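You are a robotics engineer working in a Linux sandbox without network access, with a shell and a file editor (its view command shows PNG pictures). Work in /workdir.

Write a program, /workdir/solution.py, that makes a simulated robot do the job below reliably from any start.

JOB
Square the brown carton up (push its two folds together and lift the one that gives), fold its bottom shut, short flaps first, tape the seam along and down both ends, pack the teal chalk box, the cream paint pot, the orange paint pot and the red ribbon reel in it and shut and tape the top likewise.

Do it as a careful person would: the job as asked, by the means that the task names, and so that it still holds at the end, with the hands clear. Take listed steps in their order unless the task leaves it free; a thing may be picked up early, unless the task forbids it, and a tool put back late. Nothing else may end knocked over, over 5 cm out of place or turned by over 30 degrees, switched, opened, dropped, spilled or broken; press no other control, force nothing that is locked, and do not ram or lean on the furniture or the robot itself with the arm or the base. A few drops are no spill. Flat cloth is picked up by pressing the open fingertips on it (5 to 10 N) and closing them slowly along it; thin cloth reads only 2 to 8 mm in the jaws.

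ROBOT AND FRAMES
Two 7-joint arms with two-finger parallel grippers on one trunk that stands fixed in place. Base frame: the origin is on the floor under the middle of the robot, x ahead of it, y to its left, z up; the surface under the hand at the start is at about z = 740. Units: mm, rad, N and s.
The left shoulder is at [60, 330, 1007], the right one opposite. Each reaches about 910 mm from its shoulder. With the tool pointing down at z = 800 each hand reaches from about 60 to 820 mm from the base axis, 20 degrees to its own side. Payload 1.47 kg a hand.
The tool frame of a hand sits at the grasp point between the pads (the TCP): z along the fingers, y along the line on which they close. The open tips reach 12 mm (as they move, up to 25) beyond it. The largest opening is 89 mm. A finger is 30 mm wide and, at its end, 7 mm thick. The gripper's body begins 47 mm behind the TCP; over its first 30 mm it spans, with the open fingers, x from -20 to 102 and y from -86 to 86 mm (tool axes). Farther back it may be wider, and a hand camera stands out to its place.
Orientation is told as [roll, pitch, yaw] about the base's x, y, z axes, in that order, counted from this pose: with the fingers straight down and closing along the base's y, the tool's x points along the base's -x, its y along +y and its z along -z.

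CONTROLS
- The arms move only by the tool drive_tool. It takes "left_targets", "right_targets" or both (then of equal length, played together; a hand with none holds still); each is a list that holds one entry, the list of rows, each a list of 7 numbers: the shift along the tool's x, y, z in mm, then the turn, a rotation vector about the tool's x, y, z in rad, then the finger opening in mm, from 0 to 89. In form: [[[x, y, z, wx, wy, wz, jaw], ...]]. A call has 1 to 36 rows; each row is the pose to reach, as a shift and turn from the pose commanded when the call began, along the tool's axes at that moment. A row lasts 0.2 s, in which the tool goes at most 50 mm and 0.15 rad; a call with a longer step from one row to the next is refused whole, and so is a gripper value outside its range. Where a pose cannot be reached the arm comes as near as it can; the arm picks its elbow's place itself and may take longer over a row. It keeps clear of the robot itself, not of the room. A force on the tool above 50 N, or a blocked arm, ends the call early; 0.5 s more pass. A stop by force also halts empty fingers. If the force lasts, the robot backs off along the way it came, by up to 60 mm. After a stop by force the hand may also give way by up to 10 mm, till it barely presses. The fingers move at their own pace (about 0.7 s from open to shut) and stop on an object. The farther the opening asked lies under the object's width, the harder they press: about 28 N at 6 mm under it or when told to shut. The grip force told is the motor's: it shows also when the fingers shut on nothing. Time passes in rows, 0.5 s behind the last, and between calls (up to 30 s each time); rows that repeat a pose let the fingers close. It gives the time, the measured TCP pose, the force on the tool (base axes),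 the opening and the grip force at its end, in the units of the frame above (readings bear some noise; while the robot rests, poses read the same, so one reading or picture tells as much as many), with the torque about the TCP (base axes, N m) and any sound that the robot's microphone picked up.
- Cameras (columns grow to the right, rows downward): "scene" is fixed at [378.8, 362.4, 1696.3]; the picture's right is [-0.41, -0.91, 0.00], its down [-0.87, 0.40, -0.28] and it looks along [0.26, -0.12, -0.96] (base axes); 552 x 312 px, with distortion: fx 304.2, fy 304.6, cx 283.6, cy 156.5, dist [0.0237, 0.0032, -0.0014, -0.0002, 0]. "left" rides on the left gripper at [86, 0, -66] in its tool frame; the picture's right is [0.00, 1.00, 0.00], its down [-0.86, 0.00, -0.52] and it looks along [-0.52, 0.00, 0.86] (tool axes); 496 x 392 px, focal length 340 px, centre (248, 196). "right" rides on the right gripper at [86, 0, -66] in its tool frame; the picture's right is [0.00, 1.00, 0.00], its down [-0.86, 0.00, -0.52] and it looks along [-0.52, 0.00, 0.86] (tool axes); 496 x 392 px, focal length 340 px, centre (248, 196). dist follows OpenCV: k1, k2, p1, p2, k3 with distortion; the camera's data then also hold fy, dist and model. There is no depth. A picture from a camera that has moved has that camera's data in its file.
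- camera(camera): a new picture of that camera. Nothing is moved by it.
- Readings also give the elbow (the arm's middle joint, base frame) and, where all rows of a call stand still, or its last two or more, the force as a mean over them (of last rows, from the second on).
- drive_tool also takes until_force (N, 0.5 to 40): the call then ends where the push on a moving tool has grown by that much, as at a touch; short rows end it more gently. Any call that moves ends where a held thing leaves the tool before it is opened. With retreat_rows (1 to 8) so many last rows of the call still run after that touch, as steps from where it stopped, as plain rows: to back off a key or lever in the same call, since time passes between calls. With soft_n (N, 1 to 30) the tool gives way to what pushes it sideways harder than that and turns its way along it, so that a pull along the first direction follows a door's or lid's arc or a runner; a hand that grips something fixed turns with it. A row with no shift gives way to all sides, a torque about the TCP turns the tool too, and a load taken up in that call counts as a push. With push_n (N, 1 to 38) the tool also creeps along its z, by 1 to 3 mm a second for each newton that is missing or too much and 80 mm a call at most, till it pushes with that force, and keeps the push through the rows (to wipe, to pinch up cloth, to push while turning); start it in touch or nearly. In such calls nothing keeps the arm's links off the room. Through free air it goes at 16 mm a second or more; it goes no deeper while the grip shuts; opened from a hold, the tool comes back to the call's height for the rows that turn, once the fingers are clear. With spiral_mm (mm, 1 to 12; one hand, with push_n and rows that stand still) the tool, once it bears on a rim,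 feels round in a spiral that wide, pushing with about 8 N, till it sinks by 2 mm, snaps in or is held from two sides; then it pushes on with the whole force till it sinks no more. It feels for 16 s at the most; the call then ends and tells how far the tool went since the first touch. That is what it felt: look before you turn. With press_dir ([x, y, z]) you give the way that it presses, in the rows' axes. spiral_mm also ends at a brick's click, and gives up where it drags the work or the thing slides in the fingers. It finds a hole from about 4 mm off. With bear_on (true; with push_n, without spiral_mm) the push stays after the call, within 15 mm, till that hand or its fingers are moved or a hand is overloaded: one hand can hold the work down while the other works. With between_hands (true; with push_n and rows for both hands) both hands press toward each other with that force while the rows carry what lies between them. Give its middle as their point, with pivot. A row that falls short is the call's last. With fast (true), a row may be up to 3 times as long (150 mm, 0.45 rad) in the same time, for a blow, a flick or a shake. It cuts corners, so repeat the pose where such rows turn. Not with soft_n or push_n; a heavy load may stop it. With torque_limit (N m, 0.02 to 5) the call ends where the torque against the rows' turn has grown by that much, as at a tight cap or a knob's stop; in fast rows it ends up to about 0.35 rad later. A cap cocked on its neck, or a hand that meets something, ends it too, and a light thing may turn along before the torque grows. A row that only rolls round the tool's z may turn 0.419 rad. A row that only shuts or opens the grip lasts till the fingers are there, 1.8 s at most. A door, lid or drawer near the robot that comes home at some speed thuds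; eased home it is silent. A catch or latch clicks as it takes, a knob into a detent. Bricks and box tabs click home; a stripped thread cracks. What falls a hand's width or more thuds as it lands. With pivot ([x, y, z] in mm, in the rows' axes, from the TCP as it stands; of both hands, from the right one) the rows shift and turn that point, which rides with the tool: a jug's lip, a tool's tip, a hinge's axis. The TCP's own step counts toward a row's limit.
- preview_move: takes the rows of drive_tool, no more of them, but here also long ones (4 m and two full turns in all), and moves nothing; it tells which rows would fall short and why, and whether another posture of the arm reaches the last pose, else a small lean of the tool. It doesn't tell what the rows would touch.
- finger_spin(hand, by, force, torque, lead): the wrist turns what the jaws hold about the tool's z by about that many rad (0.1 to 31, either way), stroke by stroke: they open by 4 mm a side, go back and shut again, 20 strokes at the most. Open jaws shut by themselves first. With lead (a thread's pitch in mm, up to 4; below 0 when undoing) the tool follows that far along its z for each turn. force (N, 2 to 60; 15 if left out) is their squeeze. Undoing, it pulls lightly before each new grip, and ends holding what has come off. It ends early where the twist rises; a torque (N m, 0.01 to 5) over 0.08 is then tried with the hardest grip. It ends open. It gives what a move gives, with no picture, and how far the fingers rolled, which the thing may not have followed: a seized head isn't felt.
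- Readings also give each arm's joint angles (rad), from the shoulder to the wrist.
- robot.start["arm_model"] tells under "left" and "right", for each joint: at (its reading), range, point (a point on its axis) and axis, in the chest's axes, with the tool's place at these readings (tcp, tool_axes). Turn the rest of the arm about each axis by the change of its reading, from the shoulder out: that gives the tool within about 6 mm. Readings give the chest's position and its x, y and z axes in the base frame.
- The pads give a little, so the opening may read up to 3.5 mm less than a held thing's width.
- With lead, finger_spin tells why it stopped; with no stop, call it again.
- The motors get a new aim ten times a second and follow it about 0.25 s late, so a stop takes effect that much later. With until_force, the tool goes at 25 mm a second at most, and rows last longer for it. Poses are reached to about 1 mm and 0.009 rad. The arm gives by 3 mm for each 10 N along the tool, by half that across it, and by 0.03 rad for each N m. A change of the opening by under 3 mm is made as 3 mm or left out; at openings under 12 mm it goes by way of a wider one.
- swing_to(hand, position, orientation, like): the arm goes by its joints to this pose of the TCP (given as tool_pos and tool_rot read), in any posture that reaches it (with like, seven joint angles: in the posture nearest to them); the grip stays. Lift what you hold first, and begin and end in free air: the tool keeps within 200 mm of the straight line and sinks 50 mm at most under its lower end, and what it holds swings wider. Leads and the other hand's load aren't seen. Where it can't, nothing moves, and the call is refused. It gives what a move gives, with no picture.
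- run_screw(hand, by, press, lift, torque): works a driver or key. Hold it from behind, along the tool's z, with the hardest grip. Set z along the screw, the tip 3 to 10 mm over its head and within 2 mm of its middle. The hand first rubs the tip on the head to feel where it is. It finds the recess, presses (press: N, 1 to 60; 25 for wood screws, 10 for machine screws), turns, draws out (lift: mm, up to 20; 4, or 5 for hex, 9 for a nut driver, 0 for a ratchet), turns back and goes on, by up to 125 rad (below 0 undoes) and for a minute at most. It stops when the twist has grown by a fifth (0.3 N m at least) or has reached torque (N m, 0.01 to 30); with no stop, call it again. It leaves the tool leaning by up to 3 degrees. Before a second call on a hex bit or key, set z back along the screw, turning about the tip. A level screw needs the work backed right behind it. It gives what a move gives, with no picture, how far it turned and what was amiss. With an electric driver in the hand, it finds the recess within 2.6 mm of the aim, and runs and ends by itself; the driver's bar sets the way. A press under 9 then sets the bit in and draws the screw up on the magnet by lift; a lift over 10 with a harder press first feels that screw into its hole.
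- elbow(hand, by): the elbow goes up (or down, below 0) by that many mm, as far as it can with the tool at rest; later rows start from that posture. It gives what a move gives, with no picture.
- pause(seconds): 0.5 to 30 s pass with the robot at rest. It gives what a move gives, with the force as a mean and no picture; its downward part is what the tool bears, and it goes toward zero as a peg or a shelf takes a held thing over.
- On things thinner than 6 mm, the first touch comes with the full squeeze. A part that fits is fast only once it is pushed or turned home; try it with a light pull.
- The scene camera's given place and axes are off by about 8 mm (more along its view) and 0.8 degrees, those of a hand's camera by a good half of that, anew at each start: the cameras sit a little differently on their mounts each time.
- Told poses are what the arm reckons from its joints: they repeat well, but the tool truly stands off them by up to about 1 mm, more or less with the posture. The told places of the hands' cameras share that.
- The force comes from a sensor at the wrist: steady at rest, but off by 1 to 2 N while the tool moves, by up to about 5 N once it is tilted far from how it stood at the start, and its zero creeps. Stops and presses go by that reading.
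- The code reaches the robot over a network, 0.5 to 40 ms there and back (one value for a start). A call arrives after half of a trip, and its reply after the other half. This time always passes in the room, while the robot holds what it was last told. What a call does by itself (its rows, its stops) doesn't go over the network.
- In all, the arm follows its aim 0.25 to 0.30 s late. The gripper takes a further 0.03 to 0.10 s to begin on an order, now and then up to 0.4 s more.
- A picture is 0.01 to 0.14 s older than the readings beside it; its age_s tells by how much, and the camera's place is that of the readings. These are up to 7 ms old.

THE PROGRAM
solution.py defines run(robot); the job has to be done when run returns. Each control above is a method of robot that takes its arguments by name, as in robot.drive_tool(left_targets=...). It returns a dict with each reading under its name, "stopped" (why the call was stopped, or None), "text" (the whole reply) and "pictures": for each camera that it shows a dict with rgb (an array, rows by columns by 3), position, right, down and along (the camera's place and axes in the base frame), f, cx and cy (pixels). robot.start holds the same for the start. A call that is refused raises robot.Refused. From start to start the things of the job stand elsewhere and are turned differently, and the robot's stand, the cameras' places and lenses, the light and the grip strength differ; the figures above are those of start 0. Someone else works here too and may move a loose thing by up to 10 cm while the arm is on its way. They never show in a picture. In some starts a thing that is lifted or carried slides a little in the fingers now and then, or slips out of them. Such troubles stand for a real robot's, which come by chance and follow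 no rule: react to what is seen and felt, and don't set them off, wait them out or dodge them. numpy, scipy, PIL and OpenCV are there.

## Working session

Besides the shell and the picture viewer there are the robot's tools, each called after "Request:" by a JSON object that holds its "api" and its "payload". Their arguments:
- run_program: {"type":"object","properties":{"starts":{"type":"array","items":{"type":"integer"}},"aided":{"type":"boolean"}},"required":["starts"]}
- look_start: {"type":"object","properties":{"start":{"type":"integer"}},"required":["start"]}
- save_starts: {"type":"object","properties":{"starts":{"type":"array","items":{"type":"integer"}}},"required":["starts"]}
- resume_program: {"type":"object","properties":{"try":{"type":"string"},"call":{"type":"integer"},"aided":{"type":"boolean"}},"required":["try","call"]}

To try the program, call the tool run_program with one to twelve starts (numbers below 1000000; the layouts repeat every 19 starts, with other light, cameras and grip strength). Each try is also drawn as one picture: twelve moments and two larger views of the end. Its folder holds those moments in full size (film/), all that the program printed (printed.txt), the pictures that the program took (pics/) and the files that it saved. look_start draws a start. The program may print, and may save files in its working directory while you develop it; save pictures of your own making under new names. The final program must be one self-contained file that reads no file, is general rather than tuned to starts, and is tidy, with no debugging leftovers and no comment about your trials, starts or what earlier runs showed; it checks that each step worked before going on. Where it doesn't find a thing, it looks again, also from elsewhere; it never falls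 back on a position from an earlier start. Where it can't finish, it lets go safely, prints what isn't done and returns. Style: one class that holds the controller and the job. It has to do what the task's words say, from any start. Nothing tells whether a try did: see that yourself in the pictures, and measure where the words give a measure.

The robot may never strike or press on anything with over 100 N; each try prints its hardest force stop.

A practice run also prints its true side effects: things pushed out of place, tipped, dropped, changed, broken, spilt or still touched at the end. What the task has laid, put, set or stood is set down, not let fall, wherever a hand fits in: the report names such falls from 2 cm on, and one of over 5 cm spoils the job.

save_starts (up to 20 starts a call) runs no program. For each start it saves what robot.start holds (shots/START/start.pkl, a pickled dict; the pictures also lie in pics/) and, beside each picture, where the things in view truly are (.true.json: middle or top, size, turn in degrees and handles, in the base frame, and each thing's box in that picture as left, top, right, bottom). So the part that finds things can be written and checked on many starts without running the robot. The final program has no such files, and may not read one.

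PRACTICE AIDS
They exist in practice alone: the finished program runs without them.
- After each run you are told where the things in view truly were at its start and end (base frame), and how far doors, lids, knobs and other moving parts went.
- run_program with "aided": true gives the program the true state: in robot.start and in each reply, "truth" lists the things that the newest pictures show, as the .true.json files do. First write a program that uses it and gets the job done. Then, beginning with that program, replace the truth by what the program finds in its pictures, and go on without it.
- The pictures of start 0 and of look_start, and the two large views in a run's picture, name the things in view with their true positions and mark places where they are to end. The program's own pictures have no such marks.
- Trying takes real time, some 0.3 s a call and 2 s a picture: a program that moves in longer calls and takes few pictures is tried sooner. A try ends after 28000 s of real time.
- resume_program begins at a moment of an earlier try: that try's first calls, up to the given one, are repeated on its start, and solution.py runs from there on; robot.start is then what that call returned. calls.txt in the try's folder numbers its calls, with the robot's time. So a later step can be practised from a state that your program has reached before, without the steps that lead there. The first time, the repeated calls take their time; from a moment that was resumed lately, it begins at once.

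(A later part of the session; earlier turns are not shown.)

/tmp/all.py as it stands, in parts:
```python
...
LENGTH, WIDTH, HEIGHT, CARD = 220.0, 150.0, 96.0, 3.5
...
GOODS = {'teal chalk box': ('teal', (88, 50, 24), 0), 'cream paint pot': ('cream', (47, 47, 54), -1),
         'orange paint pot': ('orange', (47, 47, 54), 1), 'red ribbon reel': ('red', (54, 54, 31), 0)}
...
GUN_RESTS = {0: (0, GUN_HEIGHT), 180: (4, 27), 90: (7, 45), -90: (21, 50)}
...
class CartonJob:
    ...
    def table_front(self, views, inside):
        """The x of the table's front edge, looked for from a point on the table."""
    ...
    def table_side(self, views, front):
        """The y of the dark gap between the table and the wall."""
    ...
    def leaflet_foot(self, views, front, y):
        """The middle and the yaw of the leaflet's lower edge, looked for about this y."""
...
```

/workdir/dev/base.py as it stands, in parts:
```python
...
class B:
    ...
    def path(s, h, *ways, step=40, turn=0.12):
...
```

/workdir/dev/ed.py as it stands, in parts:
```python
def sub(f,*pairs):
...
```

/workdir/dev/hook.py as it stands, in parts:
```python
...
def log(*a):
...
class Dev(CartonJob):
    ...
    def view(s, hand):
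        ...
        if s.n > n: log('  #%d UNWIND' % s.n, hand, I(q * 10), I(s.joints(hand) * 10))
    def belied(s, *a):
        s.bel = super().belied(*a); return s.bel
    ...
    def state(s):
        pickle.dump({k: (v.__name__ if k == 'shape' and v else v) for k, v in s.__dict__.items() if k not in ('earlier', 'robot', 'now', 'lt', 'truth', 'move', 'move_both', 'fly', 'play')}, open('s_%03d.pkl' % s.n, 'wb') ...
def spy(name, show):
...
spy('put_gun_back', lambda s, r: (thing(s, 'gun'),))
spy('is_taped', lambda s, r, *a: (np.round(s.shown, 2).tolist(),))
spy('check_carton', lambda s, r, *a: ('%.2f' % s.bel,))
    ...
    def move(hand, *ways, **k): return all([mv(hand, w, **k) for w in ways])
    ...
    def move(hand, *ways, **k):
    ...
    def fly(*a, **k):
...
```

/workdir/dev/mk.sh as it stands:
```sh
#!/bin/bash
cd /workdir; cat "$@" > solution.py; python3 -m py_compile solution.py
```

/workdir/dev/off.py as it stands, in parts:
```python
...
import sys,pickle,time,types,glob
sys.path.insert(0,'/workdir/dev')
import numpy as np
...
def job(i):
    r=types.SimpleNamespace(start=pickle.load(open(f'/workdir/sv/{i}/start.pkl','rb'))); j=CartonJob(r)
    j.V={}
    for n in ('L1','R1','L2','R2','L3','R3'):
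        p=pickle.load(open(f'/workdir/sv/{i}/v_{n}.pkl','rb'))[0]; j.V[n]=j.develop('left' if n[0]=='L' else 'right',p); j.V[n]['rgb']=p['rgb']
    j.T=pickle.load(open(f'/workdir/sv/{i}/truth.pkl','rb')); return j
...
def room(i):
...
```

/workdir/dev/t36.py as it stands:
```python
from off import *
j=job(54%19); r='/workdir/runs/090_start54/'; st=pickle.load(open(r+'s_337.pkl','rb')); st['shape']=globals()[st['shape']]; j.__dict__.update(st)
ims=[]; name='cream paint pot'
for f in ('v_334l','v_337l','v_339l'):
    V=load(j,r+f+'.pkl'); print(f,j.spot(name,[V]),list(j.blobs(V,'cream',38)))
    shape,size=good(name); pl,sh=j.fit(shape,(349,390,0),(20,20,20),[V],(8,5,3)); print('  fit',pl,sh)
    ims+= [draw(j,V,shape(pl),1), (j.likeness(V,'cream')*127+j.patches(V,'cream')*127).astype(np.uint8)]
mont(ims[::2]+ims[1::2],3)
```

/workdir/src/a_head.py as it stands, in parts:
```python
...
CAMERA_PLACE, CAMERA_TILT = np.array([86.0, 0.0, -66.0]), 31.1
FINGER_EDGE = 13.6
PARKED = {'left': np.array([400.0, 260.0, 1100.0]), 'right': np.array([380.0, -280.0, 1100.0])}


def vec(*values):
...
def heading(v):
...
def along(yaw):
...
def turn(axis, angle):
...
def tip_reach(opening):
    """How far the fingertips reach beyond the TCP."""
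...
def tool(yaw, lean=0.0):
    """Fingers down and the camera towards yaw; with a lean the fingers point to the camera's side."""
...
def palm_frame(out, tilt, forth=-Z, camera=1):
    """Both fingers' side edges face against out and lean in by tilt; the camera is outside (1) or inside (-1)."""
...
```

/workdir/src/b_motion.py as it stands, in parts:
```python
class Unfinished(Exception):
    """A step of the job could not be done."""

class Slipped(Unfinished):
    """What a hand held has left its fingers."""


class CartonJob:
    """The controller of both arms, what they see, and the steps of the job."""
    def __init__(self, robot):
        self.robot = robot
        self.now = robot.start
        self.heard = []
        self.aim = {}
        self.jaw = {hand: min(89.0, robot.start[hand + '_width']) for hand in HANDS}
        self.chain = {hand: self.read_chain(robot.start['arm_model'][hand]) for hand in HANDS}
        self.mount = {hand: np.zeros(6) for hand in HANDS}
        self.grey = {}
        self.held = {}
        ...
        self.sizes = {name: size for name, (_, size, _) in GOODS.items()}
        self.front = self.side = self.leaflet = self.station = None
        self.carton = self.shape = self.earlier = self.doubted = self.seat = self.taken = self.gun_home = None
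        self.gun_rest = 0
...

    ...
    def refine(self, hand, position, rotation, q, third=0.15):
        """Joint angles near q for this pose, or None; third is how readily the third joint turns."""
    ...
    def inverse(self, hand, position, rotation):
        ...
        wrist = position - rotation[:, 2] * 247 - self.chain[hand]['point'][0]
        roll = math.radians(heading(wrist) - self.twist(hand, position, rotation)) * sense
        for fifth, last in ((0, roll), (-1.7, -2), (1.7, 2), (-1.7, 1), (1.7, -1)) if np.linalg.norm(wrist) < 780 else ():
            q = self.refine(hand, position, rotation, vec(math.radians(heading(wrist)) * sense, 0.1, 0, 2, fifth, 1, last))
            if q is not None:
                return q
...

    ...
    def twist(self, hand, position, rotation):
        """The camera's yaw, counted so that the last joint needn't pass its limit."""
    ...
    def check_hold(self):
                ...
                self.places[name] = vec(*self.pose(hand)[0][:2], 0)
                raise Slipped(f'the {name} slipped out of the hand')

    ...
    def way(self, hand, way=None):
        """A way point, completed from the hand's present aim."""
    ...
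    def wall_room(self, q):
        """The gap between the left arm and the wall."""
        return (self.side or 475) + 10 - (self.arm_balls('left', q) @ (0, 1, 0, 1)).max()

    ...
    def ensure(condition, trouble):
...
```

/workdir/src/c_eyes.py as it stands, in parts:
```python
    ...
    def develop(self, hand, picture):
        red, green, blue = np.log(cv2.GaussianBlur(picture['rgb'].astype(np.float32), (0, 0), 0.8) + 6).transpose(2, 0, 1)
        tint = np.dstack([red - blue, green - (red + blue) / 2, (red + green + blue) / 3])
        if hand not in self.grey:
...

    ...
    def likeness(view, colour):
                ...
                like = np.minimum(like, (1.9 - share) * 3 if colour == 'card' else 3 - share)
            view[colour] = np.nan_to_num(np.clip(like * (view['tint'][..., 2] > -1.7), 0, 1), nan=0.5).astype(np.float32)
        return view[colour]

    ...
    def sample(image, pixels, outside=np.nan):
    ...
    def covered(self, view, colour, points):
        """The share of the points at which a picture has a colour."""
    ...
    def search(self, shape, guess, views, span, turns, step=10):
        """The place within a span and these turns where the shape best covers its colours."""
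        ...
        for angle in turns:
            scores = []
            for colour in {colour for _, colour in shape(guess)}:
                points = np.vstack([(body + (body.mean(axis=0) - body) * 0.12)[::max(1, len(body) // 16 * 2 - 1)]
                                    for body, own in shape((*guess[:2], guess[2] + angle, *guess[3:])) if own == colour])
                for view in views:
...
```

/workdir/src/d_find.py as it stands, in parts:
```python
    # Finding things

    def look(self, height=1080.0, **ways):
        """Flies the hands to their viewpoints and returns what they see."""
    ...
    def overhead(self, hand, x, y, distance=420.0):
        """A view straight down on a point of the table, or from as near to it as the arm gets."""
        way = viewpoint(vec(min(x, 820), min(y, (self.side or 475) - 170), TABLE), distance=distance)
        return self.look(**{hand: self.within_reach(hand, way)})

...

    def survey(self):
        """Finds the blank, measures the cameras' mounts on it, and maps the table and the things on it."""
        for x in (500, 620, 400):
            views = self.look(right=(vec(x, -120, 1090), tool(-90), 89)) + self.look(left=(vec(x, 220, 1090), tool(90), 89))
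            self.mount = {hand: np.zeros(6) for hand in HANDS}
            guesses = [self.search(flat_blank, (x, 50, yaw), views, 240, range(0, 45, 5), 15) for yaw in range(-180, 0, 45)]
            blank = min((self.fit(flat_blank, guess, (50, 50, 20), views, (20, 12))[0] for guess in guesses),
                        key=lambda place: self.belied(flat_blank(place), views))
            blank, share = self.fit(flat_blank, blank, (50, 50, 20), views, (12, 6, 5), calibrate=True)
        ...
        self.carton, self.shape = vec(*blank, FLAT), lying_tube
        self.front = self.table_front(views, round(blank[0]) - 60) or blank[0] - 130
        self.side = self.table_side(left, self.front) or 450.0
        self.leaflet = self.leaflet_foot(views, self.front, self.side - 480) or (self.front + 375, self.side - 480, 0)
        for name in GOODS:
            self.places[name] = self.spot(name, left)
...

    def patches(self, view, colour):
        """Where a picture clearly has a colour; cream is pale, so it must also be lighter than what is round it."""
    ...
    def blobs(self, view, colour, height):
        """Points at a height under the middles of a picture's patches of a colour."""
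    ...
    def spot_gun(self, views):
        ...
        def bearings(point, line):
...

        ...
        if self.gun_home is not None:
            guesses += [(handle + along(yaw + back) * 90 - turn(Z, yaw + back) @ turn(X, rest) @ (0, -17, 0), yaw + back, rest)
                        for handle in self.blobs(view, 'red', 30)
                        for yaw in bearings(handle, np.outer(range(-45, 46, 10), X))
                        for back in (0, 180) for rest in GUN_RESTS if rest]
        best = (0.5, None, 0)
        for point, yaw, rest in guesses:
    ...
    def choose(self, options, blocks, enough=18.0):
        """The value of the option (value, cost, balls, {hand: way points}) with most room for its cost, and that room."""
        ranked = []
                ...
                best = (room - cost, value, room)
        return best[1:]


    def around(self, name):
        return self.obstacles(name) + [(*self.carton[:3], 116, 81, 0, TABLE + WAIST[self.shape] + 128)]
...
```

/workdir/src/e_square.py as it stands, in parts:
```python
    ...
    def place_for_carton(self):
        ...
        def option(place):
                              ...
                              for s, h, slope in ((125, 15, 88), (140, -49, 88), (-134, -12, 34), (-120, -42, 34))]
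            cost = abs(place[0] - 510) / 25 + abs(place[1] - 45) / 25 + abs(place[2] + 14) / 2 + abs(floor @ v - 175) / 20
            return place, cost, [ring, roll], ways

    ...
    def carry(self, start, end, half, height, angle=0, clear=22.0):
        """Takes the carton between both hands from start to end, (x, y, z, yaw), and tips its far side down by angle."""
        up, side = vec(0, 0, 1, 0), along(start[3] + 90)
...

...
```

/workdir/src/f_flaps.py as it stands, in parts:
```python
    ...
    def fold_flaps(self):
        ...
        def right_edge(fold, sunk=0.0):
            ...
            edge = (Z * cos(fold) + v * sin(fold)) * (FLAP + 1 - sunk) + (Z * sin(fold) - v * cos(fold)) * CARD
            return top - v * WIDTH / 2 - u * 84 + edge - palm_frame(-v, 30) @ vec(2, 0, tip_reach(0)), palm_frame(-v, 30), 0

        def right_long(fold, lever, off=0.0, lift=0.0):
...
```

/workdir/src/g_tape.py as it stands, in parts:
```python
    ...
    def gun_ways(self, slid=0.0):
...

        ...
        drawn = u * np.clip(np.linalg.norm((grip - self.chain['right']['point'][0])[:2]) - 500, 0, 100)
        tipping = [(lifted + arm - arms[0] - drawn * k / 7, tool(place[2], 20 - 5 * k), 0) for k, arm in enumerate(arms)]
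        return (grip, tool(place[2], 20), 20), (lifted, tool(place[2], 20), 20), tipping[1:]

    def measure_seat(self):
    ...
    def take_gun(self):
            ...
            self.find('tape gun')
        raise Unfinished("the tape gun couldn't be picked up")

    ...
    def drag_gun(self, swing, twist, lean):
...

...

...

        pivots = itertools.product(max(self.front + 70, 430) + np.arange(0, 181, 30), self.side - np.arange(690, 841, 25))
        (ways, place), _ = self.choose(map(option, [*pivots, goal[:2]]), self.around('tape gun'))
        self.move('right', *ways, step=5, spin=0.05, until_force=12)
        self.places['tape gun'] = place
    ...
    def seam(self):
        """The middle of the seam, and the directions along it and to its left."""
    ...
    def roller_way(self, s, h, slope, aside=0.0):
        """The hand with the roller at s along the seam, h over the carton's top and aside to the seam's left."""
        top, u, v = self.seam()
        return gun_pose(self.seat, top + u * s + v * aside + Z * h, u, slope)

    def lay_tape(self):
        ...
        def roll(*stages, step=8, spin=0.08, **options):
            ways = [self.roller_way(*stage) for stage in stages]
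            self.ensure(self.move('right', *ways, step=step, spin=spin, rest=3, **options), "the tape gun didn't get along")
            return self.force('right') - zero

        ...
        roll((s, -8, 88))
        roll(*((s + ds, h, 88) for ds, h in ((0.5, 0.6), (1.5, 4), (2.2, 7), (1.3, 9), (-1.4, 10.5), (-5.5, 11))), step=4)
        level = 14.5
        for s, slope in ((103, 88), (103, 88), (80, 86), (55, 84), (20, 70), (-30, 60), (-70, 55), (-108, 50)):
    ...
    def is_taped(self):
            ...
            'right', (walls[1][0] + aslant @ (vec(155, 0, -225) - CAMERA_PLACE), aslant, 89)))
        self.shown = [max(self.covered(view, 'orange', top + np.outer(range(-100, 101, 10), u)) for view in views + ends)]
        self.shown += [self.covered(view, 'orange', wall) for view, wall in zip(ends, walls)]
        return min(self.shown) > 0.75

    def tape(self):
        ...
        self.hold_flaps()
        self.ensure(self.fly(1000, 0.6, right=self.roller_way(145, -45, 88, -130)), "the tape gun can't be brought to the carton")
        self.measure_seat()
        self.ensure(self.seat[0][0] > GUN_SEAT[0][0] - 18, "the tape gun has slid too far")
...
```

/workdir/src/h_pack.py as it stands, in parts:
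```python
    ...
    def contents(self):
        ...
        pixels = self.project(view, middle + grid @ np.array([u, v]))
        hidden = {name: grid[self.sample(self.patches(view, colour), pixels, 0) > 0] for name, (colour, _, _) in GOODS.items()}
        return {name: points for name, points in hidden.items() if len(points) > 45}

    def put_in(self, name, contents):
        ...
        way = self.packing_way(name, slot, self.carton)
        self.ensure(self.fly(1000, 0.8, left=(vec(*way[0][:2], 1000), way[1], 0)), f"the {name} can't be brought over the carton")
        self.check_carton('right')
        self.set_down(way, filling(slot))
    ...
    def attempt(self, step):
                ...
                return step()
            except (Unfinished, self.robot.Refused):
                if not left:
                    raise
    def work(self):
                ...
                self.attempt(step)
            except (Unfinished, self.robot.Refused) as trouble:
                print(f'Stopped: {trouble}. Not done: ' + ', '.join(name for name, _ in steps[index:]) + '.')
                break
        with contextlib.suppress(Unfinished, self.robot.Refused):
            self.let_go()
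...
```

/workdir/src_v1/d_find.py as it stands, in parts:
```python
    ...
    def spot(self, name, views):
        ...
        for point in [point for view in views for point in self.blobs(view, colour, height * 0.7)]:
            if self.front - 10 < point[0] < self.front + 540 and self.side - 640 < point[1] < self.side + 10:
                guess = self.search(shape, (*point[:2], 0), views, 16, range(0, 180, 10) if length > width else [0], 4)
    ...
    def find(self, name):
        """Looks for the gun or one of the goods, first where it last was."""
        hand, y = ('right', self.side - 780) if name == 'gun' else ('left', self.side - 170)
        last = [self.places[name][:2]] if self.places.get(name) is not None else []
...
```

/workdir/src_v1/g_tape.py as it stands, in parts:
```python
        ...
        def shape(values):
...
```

```bash
cd /workdir && cat > /tmp/e.py <<'E'
import sys; sys.path.insert(0,'/workdir/dev')
from ed import *
sub('a_head.py',("FINGER_EDGE = 13.6\n","FINGER_EDGE = 13.6\n# How far to the left the arm may go until the wall has been measured.\nLEFT_ROOM = 475.0\n"))
sub('b_motion.py',
('''class Slipped(Unfinished):
    """What a hand held has left its fingers."""


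''',''),
("raise Slipped(","raise Unfinished("),
("(self.side or 475) + 10","self.side + 10"),
("""        self.front = self.side = self.leaflet = self.station = None
""","""        self.side = LEFT_ROOM
        self.front = self.leaflet = self.station = None
"""),
("""        self.robot = robot
""","""        self.robot = robot
        self.troubles = (Unfinished, robot.Refused, ValueError)
"""),
("""        roll = math.radians(heading(wrist) - self.twist(hand, position, rotation)) * sense
        for fifth, last in ((0, roll), (-1.7, -2), (1.7, 2), (-1.7, 1), (1.7, -1)) if np.linalg.norm(wrist) < 780 else ():
            q = self.refine(hand, position, rotation, vec(math.radians(heading(wrist)) * sense, 0.1, 0, 2, fifth, 1, last))
""","""        if np.linalg.norm(wrist) > 780:
            return None
        first = math.radians(heading(wrist)) * sense
        roll = first - math.radians(self.twist(hand, position, rotation)) * sense
        for fifth, last in ((0, roll), (-1.7, -2), (1.7, 2), (-1.7, 1), (1.7, -1)):
            q = self.refine(hand, position, rotation, vec(first, 0.1, 0, 2, fifth, 1, last))
"""))
sub('c_eyes.py',
("""        red, green, blue = np.log(cv2.GaussianBlur(picture['rgb'].astype(np.float32), (0, 0), 0.8) + 6).transpose(2, 0, 1)
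""","""        smooth = cv2.GaussianBlur(picture['rgb'].astype(np.float32), (0, 0), 0.8)
        red, green, blue = np.log(smooth + 6).transpose(2, 0, 1)
"""),
("""            view[colour] = np.nan_to_num(np.clip(like * (view['tint'][..., 2] > -1.7), 0, 1), nan=0.5).astype(np.float32)
""","""            lit = view['tint'][..., 2] > -1.7
            view[colour] = np.nan_to_num(np.clip(like * lit, 0, 1), nan=0.5).astype(np.float32)
"""),
("""            scores = []
            for colour in {colour for _, colour in shape(guess)}:
""","""            scores, bodies = [], shape((*guess[:2], guess[2] + angle, *guess[3:]))
            for colour in {colour for _, colour in bodies}:
"""),
("for body, own in shape((*guess[:2], guess[2] + angle, *guess[3:])) if own == colour])","for body, own in bodies if own == colour])"))
sub('d_find.py',
("(self.side or 475) - 170","self.side - 170"),
("""            views = self.look(right=(vec(x, -120, 1090), tool(-90), 89)) + self.look(left=(vec(x, 220, 1090), tool(90), 89))
""","""            views = self.look(right=(vec(x, -120, 1090), tool(-90), 89))
            views += self.look(left=(vec(x, 220, 1090), tool(90), 89))
"""),
("""            guesses = [self.search(flat_blank, (x, 50, yaw), views, 240, range(0, 45, 5), 15) for yaw in range(-180, 0, 45)]
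""","""            guesses = [self.search(flat_blank, (x, 50, yaw), views, 240, range(0, 45, 5), 15)
                       for yaw in range(-180, 0, 45)]
"""),
("""        self.front = self.table_front(views, round(blank[0]) - 60) or blank[0] - 130
        self.side = self.table_side(left, self.front) or 450.0
        self.leaflet = self.leaflet_foot(views, self.front, self.side - 480) or (self.front + 375, self.side - 480, 0)
""","""        self.map_table(views, left)
"""),
("""    def survey(self):
""","""    def map_table(self, views, left):
        \"\"\"Notes the table's front edge, the wall and the leaflet; left are the views of the table's left part.\"\"\"
        x, y = self.carton[:2]
        for ahead in (-120, 40, 200, None):
            front = self.table_front(views, round(x) - 60)
            side = front and self.table_side(left, front)
            leaflet = side and self.leaflet_foot(views, front, side - 480)
            if leaflet:
                self.front, self.side, self.leaflet = front, side, leaflet
                return
            self.ensure(ahead, "the table's edges and the leaflet weren't found")
            left = left + self.overhead('left', x + ahead, 300, 380)
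            views = views + left[-1:] + self.overhead('right', x + ahead, y - 160, 380)

    def survey(self):
"""),
("""            guesses += [(handle + along(yaw + back) * 90 - turn(Z, yaw + back) @ turn(X, rest) @ (0, -17, 0), yaw + back, rest)
                        for handle in self.blobs(view, 'red', 30)
                        for yaw in bearings(handle, np.outer(range(-45, 46, 10), X))
                        for back in (0, 180) for rest in GUN_RESTS if rest]
""","""            guesses += [(handle - turn(Z, yaw) @ turn(X, rest) @ (-90, -17, 0), yaw, rest)
                        for handle in self.blobs(view, 'red', 30)
                        for line in bearings(handle, np.outer(range(-45, 46, 10), X))
                        for yaw in (line, line + 180) for rest in GUN_RESTS if rest]
"""),
('''"""The value of the option (value, cost, balls, {hand: way points}) with most room for its cost, and that room."""''',
 '''"""Of options (value, cost, balls, {hand: way points}), the value with most room for its cost, and the room."""'''),
("""        return best[1:]


    def around""","""        return best[1:]

    def around"""),
("""
    # Finding things
""","""    # Finding things
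"""))
sub('e_square.py',
("""            cost = abs(place[0] - 510) / 25 + abs(place[1] - 45) / 25 + abs(place[2] + 14) / 2 + abs(floor @ v - 175) / 20
""","""            cost = np.abs(place - (510, 45, -14)) @ (0.04, 0.04, 0.5) + abs(floor @ v - 175) / 20
"""),
('''"""Takes the carton between both hands from start to end, (x, y, z, yaw), and tips its far side down by angle."""''',
 '''"""Takes the carton between both hands from start to end (x, y, z, yaw) and tips its far side down by angle."""'''))
sub('f_flaps.py',
("""            return top - v * WIDTH / 2 - u * 84 + edge - palm_frame(-v, 30) @ vec(2, 0, tip_reach(0)), palm_frame(-v, 30), 0
""","""            rotation = palm_frame(-v, 30)
            return top - v * WIDTH / 2 - u * 84 + edge - rotation @ vec(2, 0, tip_reach(0)), rotation, 0
"""))
sub('g_tape.py',
("""        tipping = [(lifted + arm - arms[0] - drawn * k / 7, tool(place[2], 20 - 5 * k), 0) for k, arm in enumerate(arms)]
""","""        tipping = [(lifted + arm - arms[0] - drawn * k / 7, tool(place[2], 20 - 5 * k), 0)
                   for k, arm in enumerate(arms)]
"""),
("""        pivots = itertools.product(max(self.front + 70, 430) + np.arange(0, 181, 30), self.side - np.arange(690, 841, 25))
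""","""        pivots = itertools.product(max(self.front + 70, 430) + np.arange(0, 181, 30),
                                   self.side - np.arange(690, 841, 25))
"""),
("""            self.ensure(self.move('right', *ways, step=step, spin=spin, rest=3, **options), "the tape gun didn't get along")
""","""            arrived = self.move('right', *ways, step=step, spin=spin, rest=3, **options)
            self.ensure(arrived, "the tape gun didn't get along")
"""),
("""        roll(*((s + ds, h, 88) for ds, h in ((0.5, 0.6), (1.5, 4), (2.2, 7), (1.3, 9), (-1.4, 10.5), (-5.5, 11))), step=4)
""","""        round_edge = ((0.5, 0.6), (1.5, 4), (2.2, 7), (1.3, 9), (-1.4, 10.5), (-5.5, 11))
        roll(*((s + out, h, 88) for out, h in round_edge), step=4)
"""),
("""        self.shown = [max(self.covered(view, 'orange', top + np.outer(range(-100, 101, 10), u)) for view in views + ends)]
        self.shown += [self.covered(view, 'orange', wall) for view, wall in zip(ends, walls)]
        return min(self.shown) > 0.75
""","""        seam = max(self.covered(view, 'orange', top + np.outer(range(-100, 101, 10), u)) for view in views + ends)
        return min(seam, *(self.covered(view, 'orange', wall) for view, wall in zip(ends, walls))) > 0.75
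"""),
("""        top, u, v = self.seam()

        walls""","""        top, u, v = self.seam()
        walls"""),
("""        self.ensure(self.fly(1000, 0.6, right=self.roller_way(145, -45, 88, -130)), "the tape gun can't be brought to the carton")
""","""        beside = self.roller_way(145, -45, 88, -130)
        self.ensure(self.fly(1000, 0.6, right=beside), "the tape gun can't be brought to the carton")
"""))
sub('h_pack.py',
("""        hidden = {name: grid[self.sample(self.patches(view, colour), pixels, 0) > 0] for name, (colour, _, _) in GOODS.items()}
""","""        hidden = {name: grid[self.sample(self.patches(view, colour), pixels, 0) > 0]
                  for name, (colour, _, _) in GOODS.items()}
"""),
("""        self.ensure(self.fly(1000, 0.8, left=(vec(*way[0][:2], 1000), way[1], 0)), f"the {name} can't be brought over the carton")
""","""        over = (vec(*way[0][:2], 1000), way[1], 0)
        self.ensure(self.fly(1000, 0.8, left=over), f"the {name} can't be brought over the carton")
"""),
("            except (Unfinished, self.robot.Refused):\n","            except self.troubles:\n"),
("except (Unfinished, self.robot.Refused) as trouble","except self.troubles as trouble"),
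("contextlib.suppress(Unfinished, self.robot.Refused)","contextlib.suppress(*self.troubles)"))
s=open('/workdir/dev/hook.py').read()
s=s.replace("spy('is_taped', lambda s, r, *a: (np.round(s.shown, 2).tolist(),))","spy('is_taped', lambda s, r, *a: (np.round([max(s.cov[-6:-2])] + s.cov[-2:], 2).tolist(),))")
s=s.replace("    def belied(s, *a):","    def covered(s, *a):\n        r = super().covered(*a); s.__dict__.setdefault('cov', []).append(float(r)); return r\n    def belied(s, *a):")
s=s.replace("('earlier', 'robot',","('earlier', 'troubles', 'robot',")
open('/workdir/dev/hook.py','w').write(s)
s=open('/workdir/dev/off.py').read().replace("types.SimpleNamespace(start=","types.SimpleNamespace(Refused=KeyError,start="); open('/workdir/dev/off.py','w').write(s)
E
python3 /tmp/e.py; awk 'length>120 {print FILENAME":"FNR": "length}' src/*.py; for f in src/*.py; do echo "$f: [$(head -1 $f | cut -c1-30)] [$(tail -2 $f | cut -c1-30 | tr '\n' '|')]"; done
```

```text
src/d_find.py:41: 124
src/d_find.py:43: 124
src/d_find.py:120: 127
src/d_find.py:225: 122
src/e_square.py:172: 122
src/e_square.py:208: 121
src/f_flaps.py:22: 124
src/g_tape.py:14: 121
src/g_tape.py:118: 122
src/g_tape.py:212: 124
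src/g_tape.py:229: 122
src/g_tape.py:274: 122
src/g_tape.py:289: 130
src/h_pack.py:76: 127
src/h_pack.py:91: 130
src/a_head.py: ["""Squares up a flat carton, t] [    return turn(axis, math.deg||]
src/a_shapes.py: [# Shapes: each is a list of co] [STANCES = {-1: (-20, 0), 0: (8||]
src/b_motion.py: [] [            raise Unfinished(t||]
src/c_eyes.py: [    # Seeing] [||]
src/c_room.py: [    def steps_across(self, vie] [        return best[1]||]
src/d_find.py: [    # Finding things] [        self.shift(hand, Z * (||]
src/e_square.py: [    # Squaring the carton up] [                self.find_carr||]
src/f_flaps.py: [    # Folding the flaps] [        self.press('left', -Z,||]
src/g_tape.py: [    # Taping] [        self.ensure(self.is_ta||]
src/h_pack.py: [    # Packing] [def run(robot):|    CartonJob(robot).work()|]Traceback (most recent call last):
  File "/tmp/e.py", line 45, in <module>
    sub('d_find.py',
    ~~~^^^^^^^^^^^^^
    ("(self.side or 475) - 170","self.side - 170"),
    ^^^^^^^^^^^^^^^^^^^^^^^^^^^^^^^^^^^^^^^^^^^^^^^
    ...<49 lines>...
    ""","""    # Finding things
    ^^^^^^^^^^^^^^^^^^^^^^^^^^^
    """))
    ^^^^^
  File "/workdir/dev/ed.py", line 4, in sub
    assert s.count(a)==1,(f,a,s.count(a))
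           ^^^^^^^^^^^^^
AssertionError: ('d_find.py', '\n    # Finding things\n', 0)
```

```bash
cd /workdir && python3 - <<'E'
s=open('/tmp/e.py').read()
i=s.index("sub('a_head.py'"); k=s.index("sub('d_find.py'")
s=s[:i]+s[k:]
s=s.replace(''',
("""
    # Finding things
""","""    # Finding things
"""))''',')')
open('/tmp/e.py','w').write(s)
E
python3 /tmp/e.py; awk 'length>120 {print FILENAME":"FNR": "length}' src/*.py
cat > dev/final.sh <<'E'
#!/bin/bash
cd /workdir; python3 - <<'P'
import glob,re
parts=[open(f).read().strip('\n') for f in sorted(glob.glob('src/*.py'))]
s=''
for p in parts: s+=('' if not s else '\n\n' if p.startswith(' ') else '\n\n\n')+p
s=re.sub(r'\n\n\n(?= )','\n\n',s)+'\n'
open('solution.py','w').write(s)
P
python3 -m py_compile solution.py; wc -l solution.py
E
chmod +x dev/final.sh; dev/final.sh; grep -n "#" solution.py | cut -c1-140; cd dev; python3 t36.py; python3 t31.py 2>&1 | tail -5
```

```text
1974 solution.py
23:# How far to the left the arm may go until the wall has been measured.
136:# Shapes: each is a list of convex bodies (corner points, colour); one without a colour hides those before it.
140:# The goods: colour, size, and place in the carton (-1 at its near end, 0 in its middle, 1 at its far end).
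208:# How the walls and flaps may stand: the values that follow a shape's place.
228:# The tape gun in its own axes: x from the handle to the roller, z along the roller.
233:# Points on the roll and on the handle that show however the gun lies.
239:# The ways in which the gun rests, by its roll about the handle: how far its nose is raised, and its height.
275:# How far the blank slides while it opens.
277:# The height of the carton's floor, and the hand's lean and yaw at each place in the carton.
308:    # Readings
333:    # The arms' kinematics and the room that they take
440:    # Moving
672:    # Seeing
881:    # Finding things
1160:    # Squaring the carton up
1317:    # Turning the carton
1336:        # The taping arm clears the robot's body only where the seam's line passes it on the left.
1443:    # Folding the flaps
1519:    # Taping
1822:    # Packing
1930:    # The whole job
v_334l [348.1 388.7 -12.5] []
  fit [348.1 388.7 -12.6] 0.6901408450704225
v_337l [347.8 388.    0.2] [array([343.8, 390.4, 778. ])]
  fit [347.9 388.1   0.8] 0.68
v_339l [347.8 388.8 -11.7] []
  fit [348.  388.8 -12.1] 0.6956521739130435
    mont(ims,3)
    ~~~~^^^^^^^
  File "/workdir/dev/off.py", line 27, in mont
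    h=max(i.shape[0] for i in ims); w=max(i.shape[1] for i in ims); M=np.zeros((h*((len(ims)+cols-1)//cols),w*cols,3),np.uint8)
ValueError: max() iterable argument is empty
```

```bash
cd /workdir && cp -r src keep/src_v092 && cp solution.py keep/solution_v092.py
```

```text
(no output)
```

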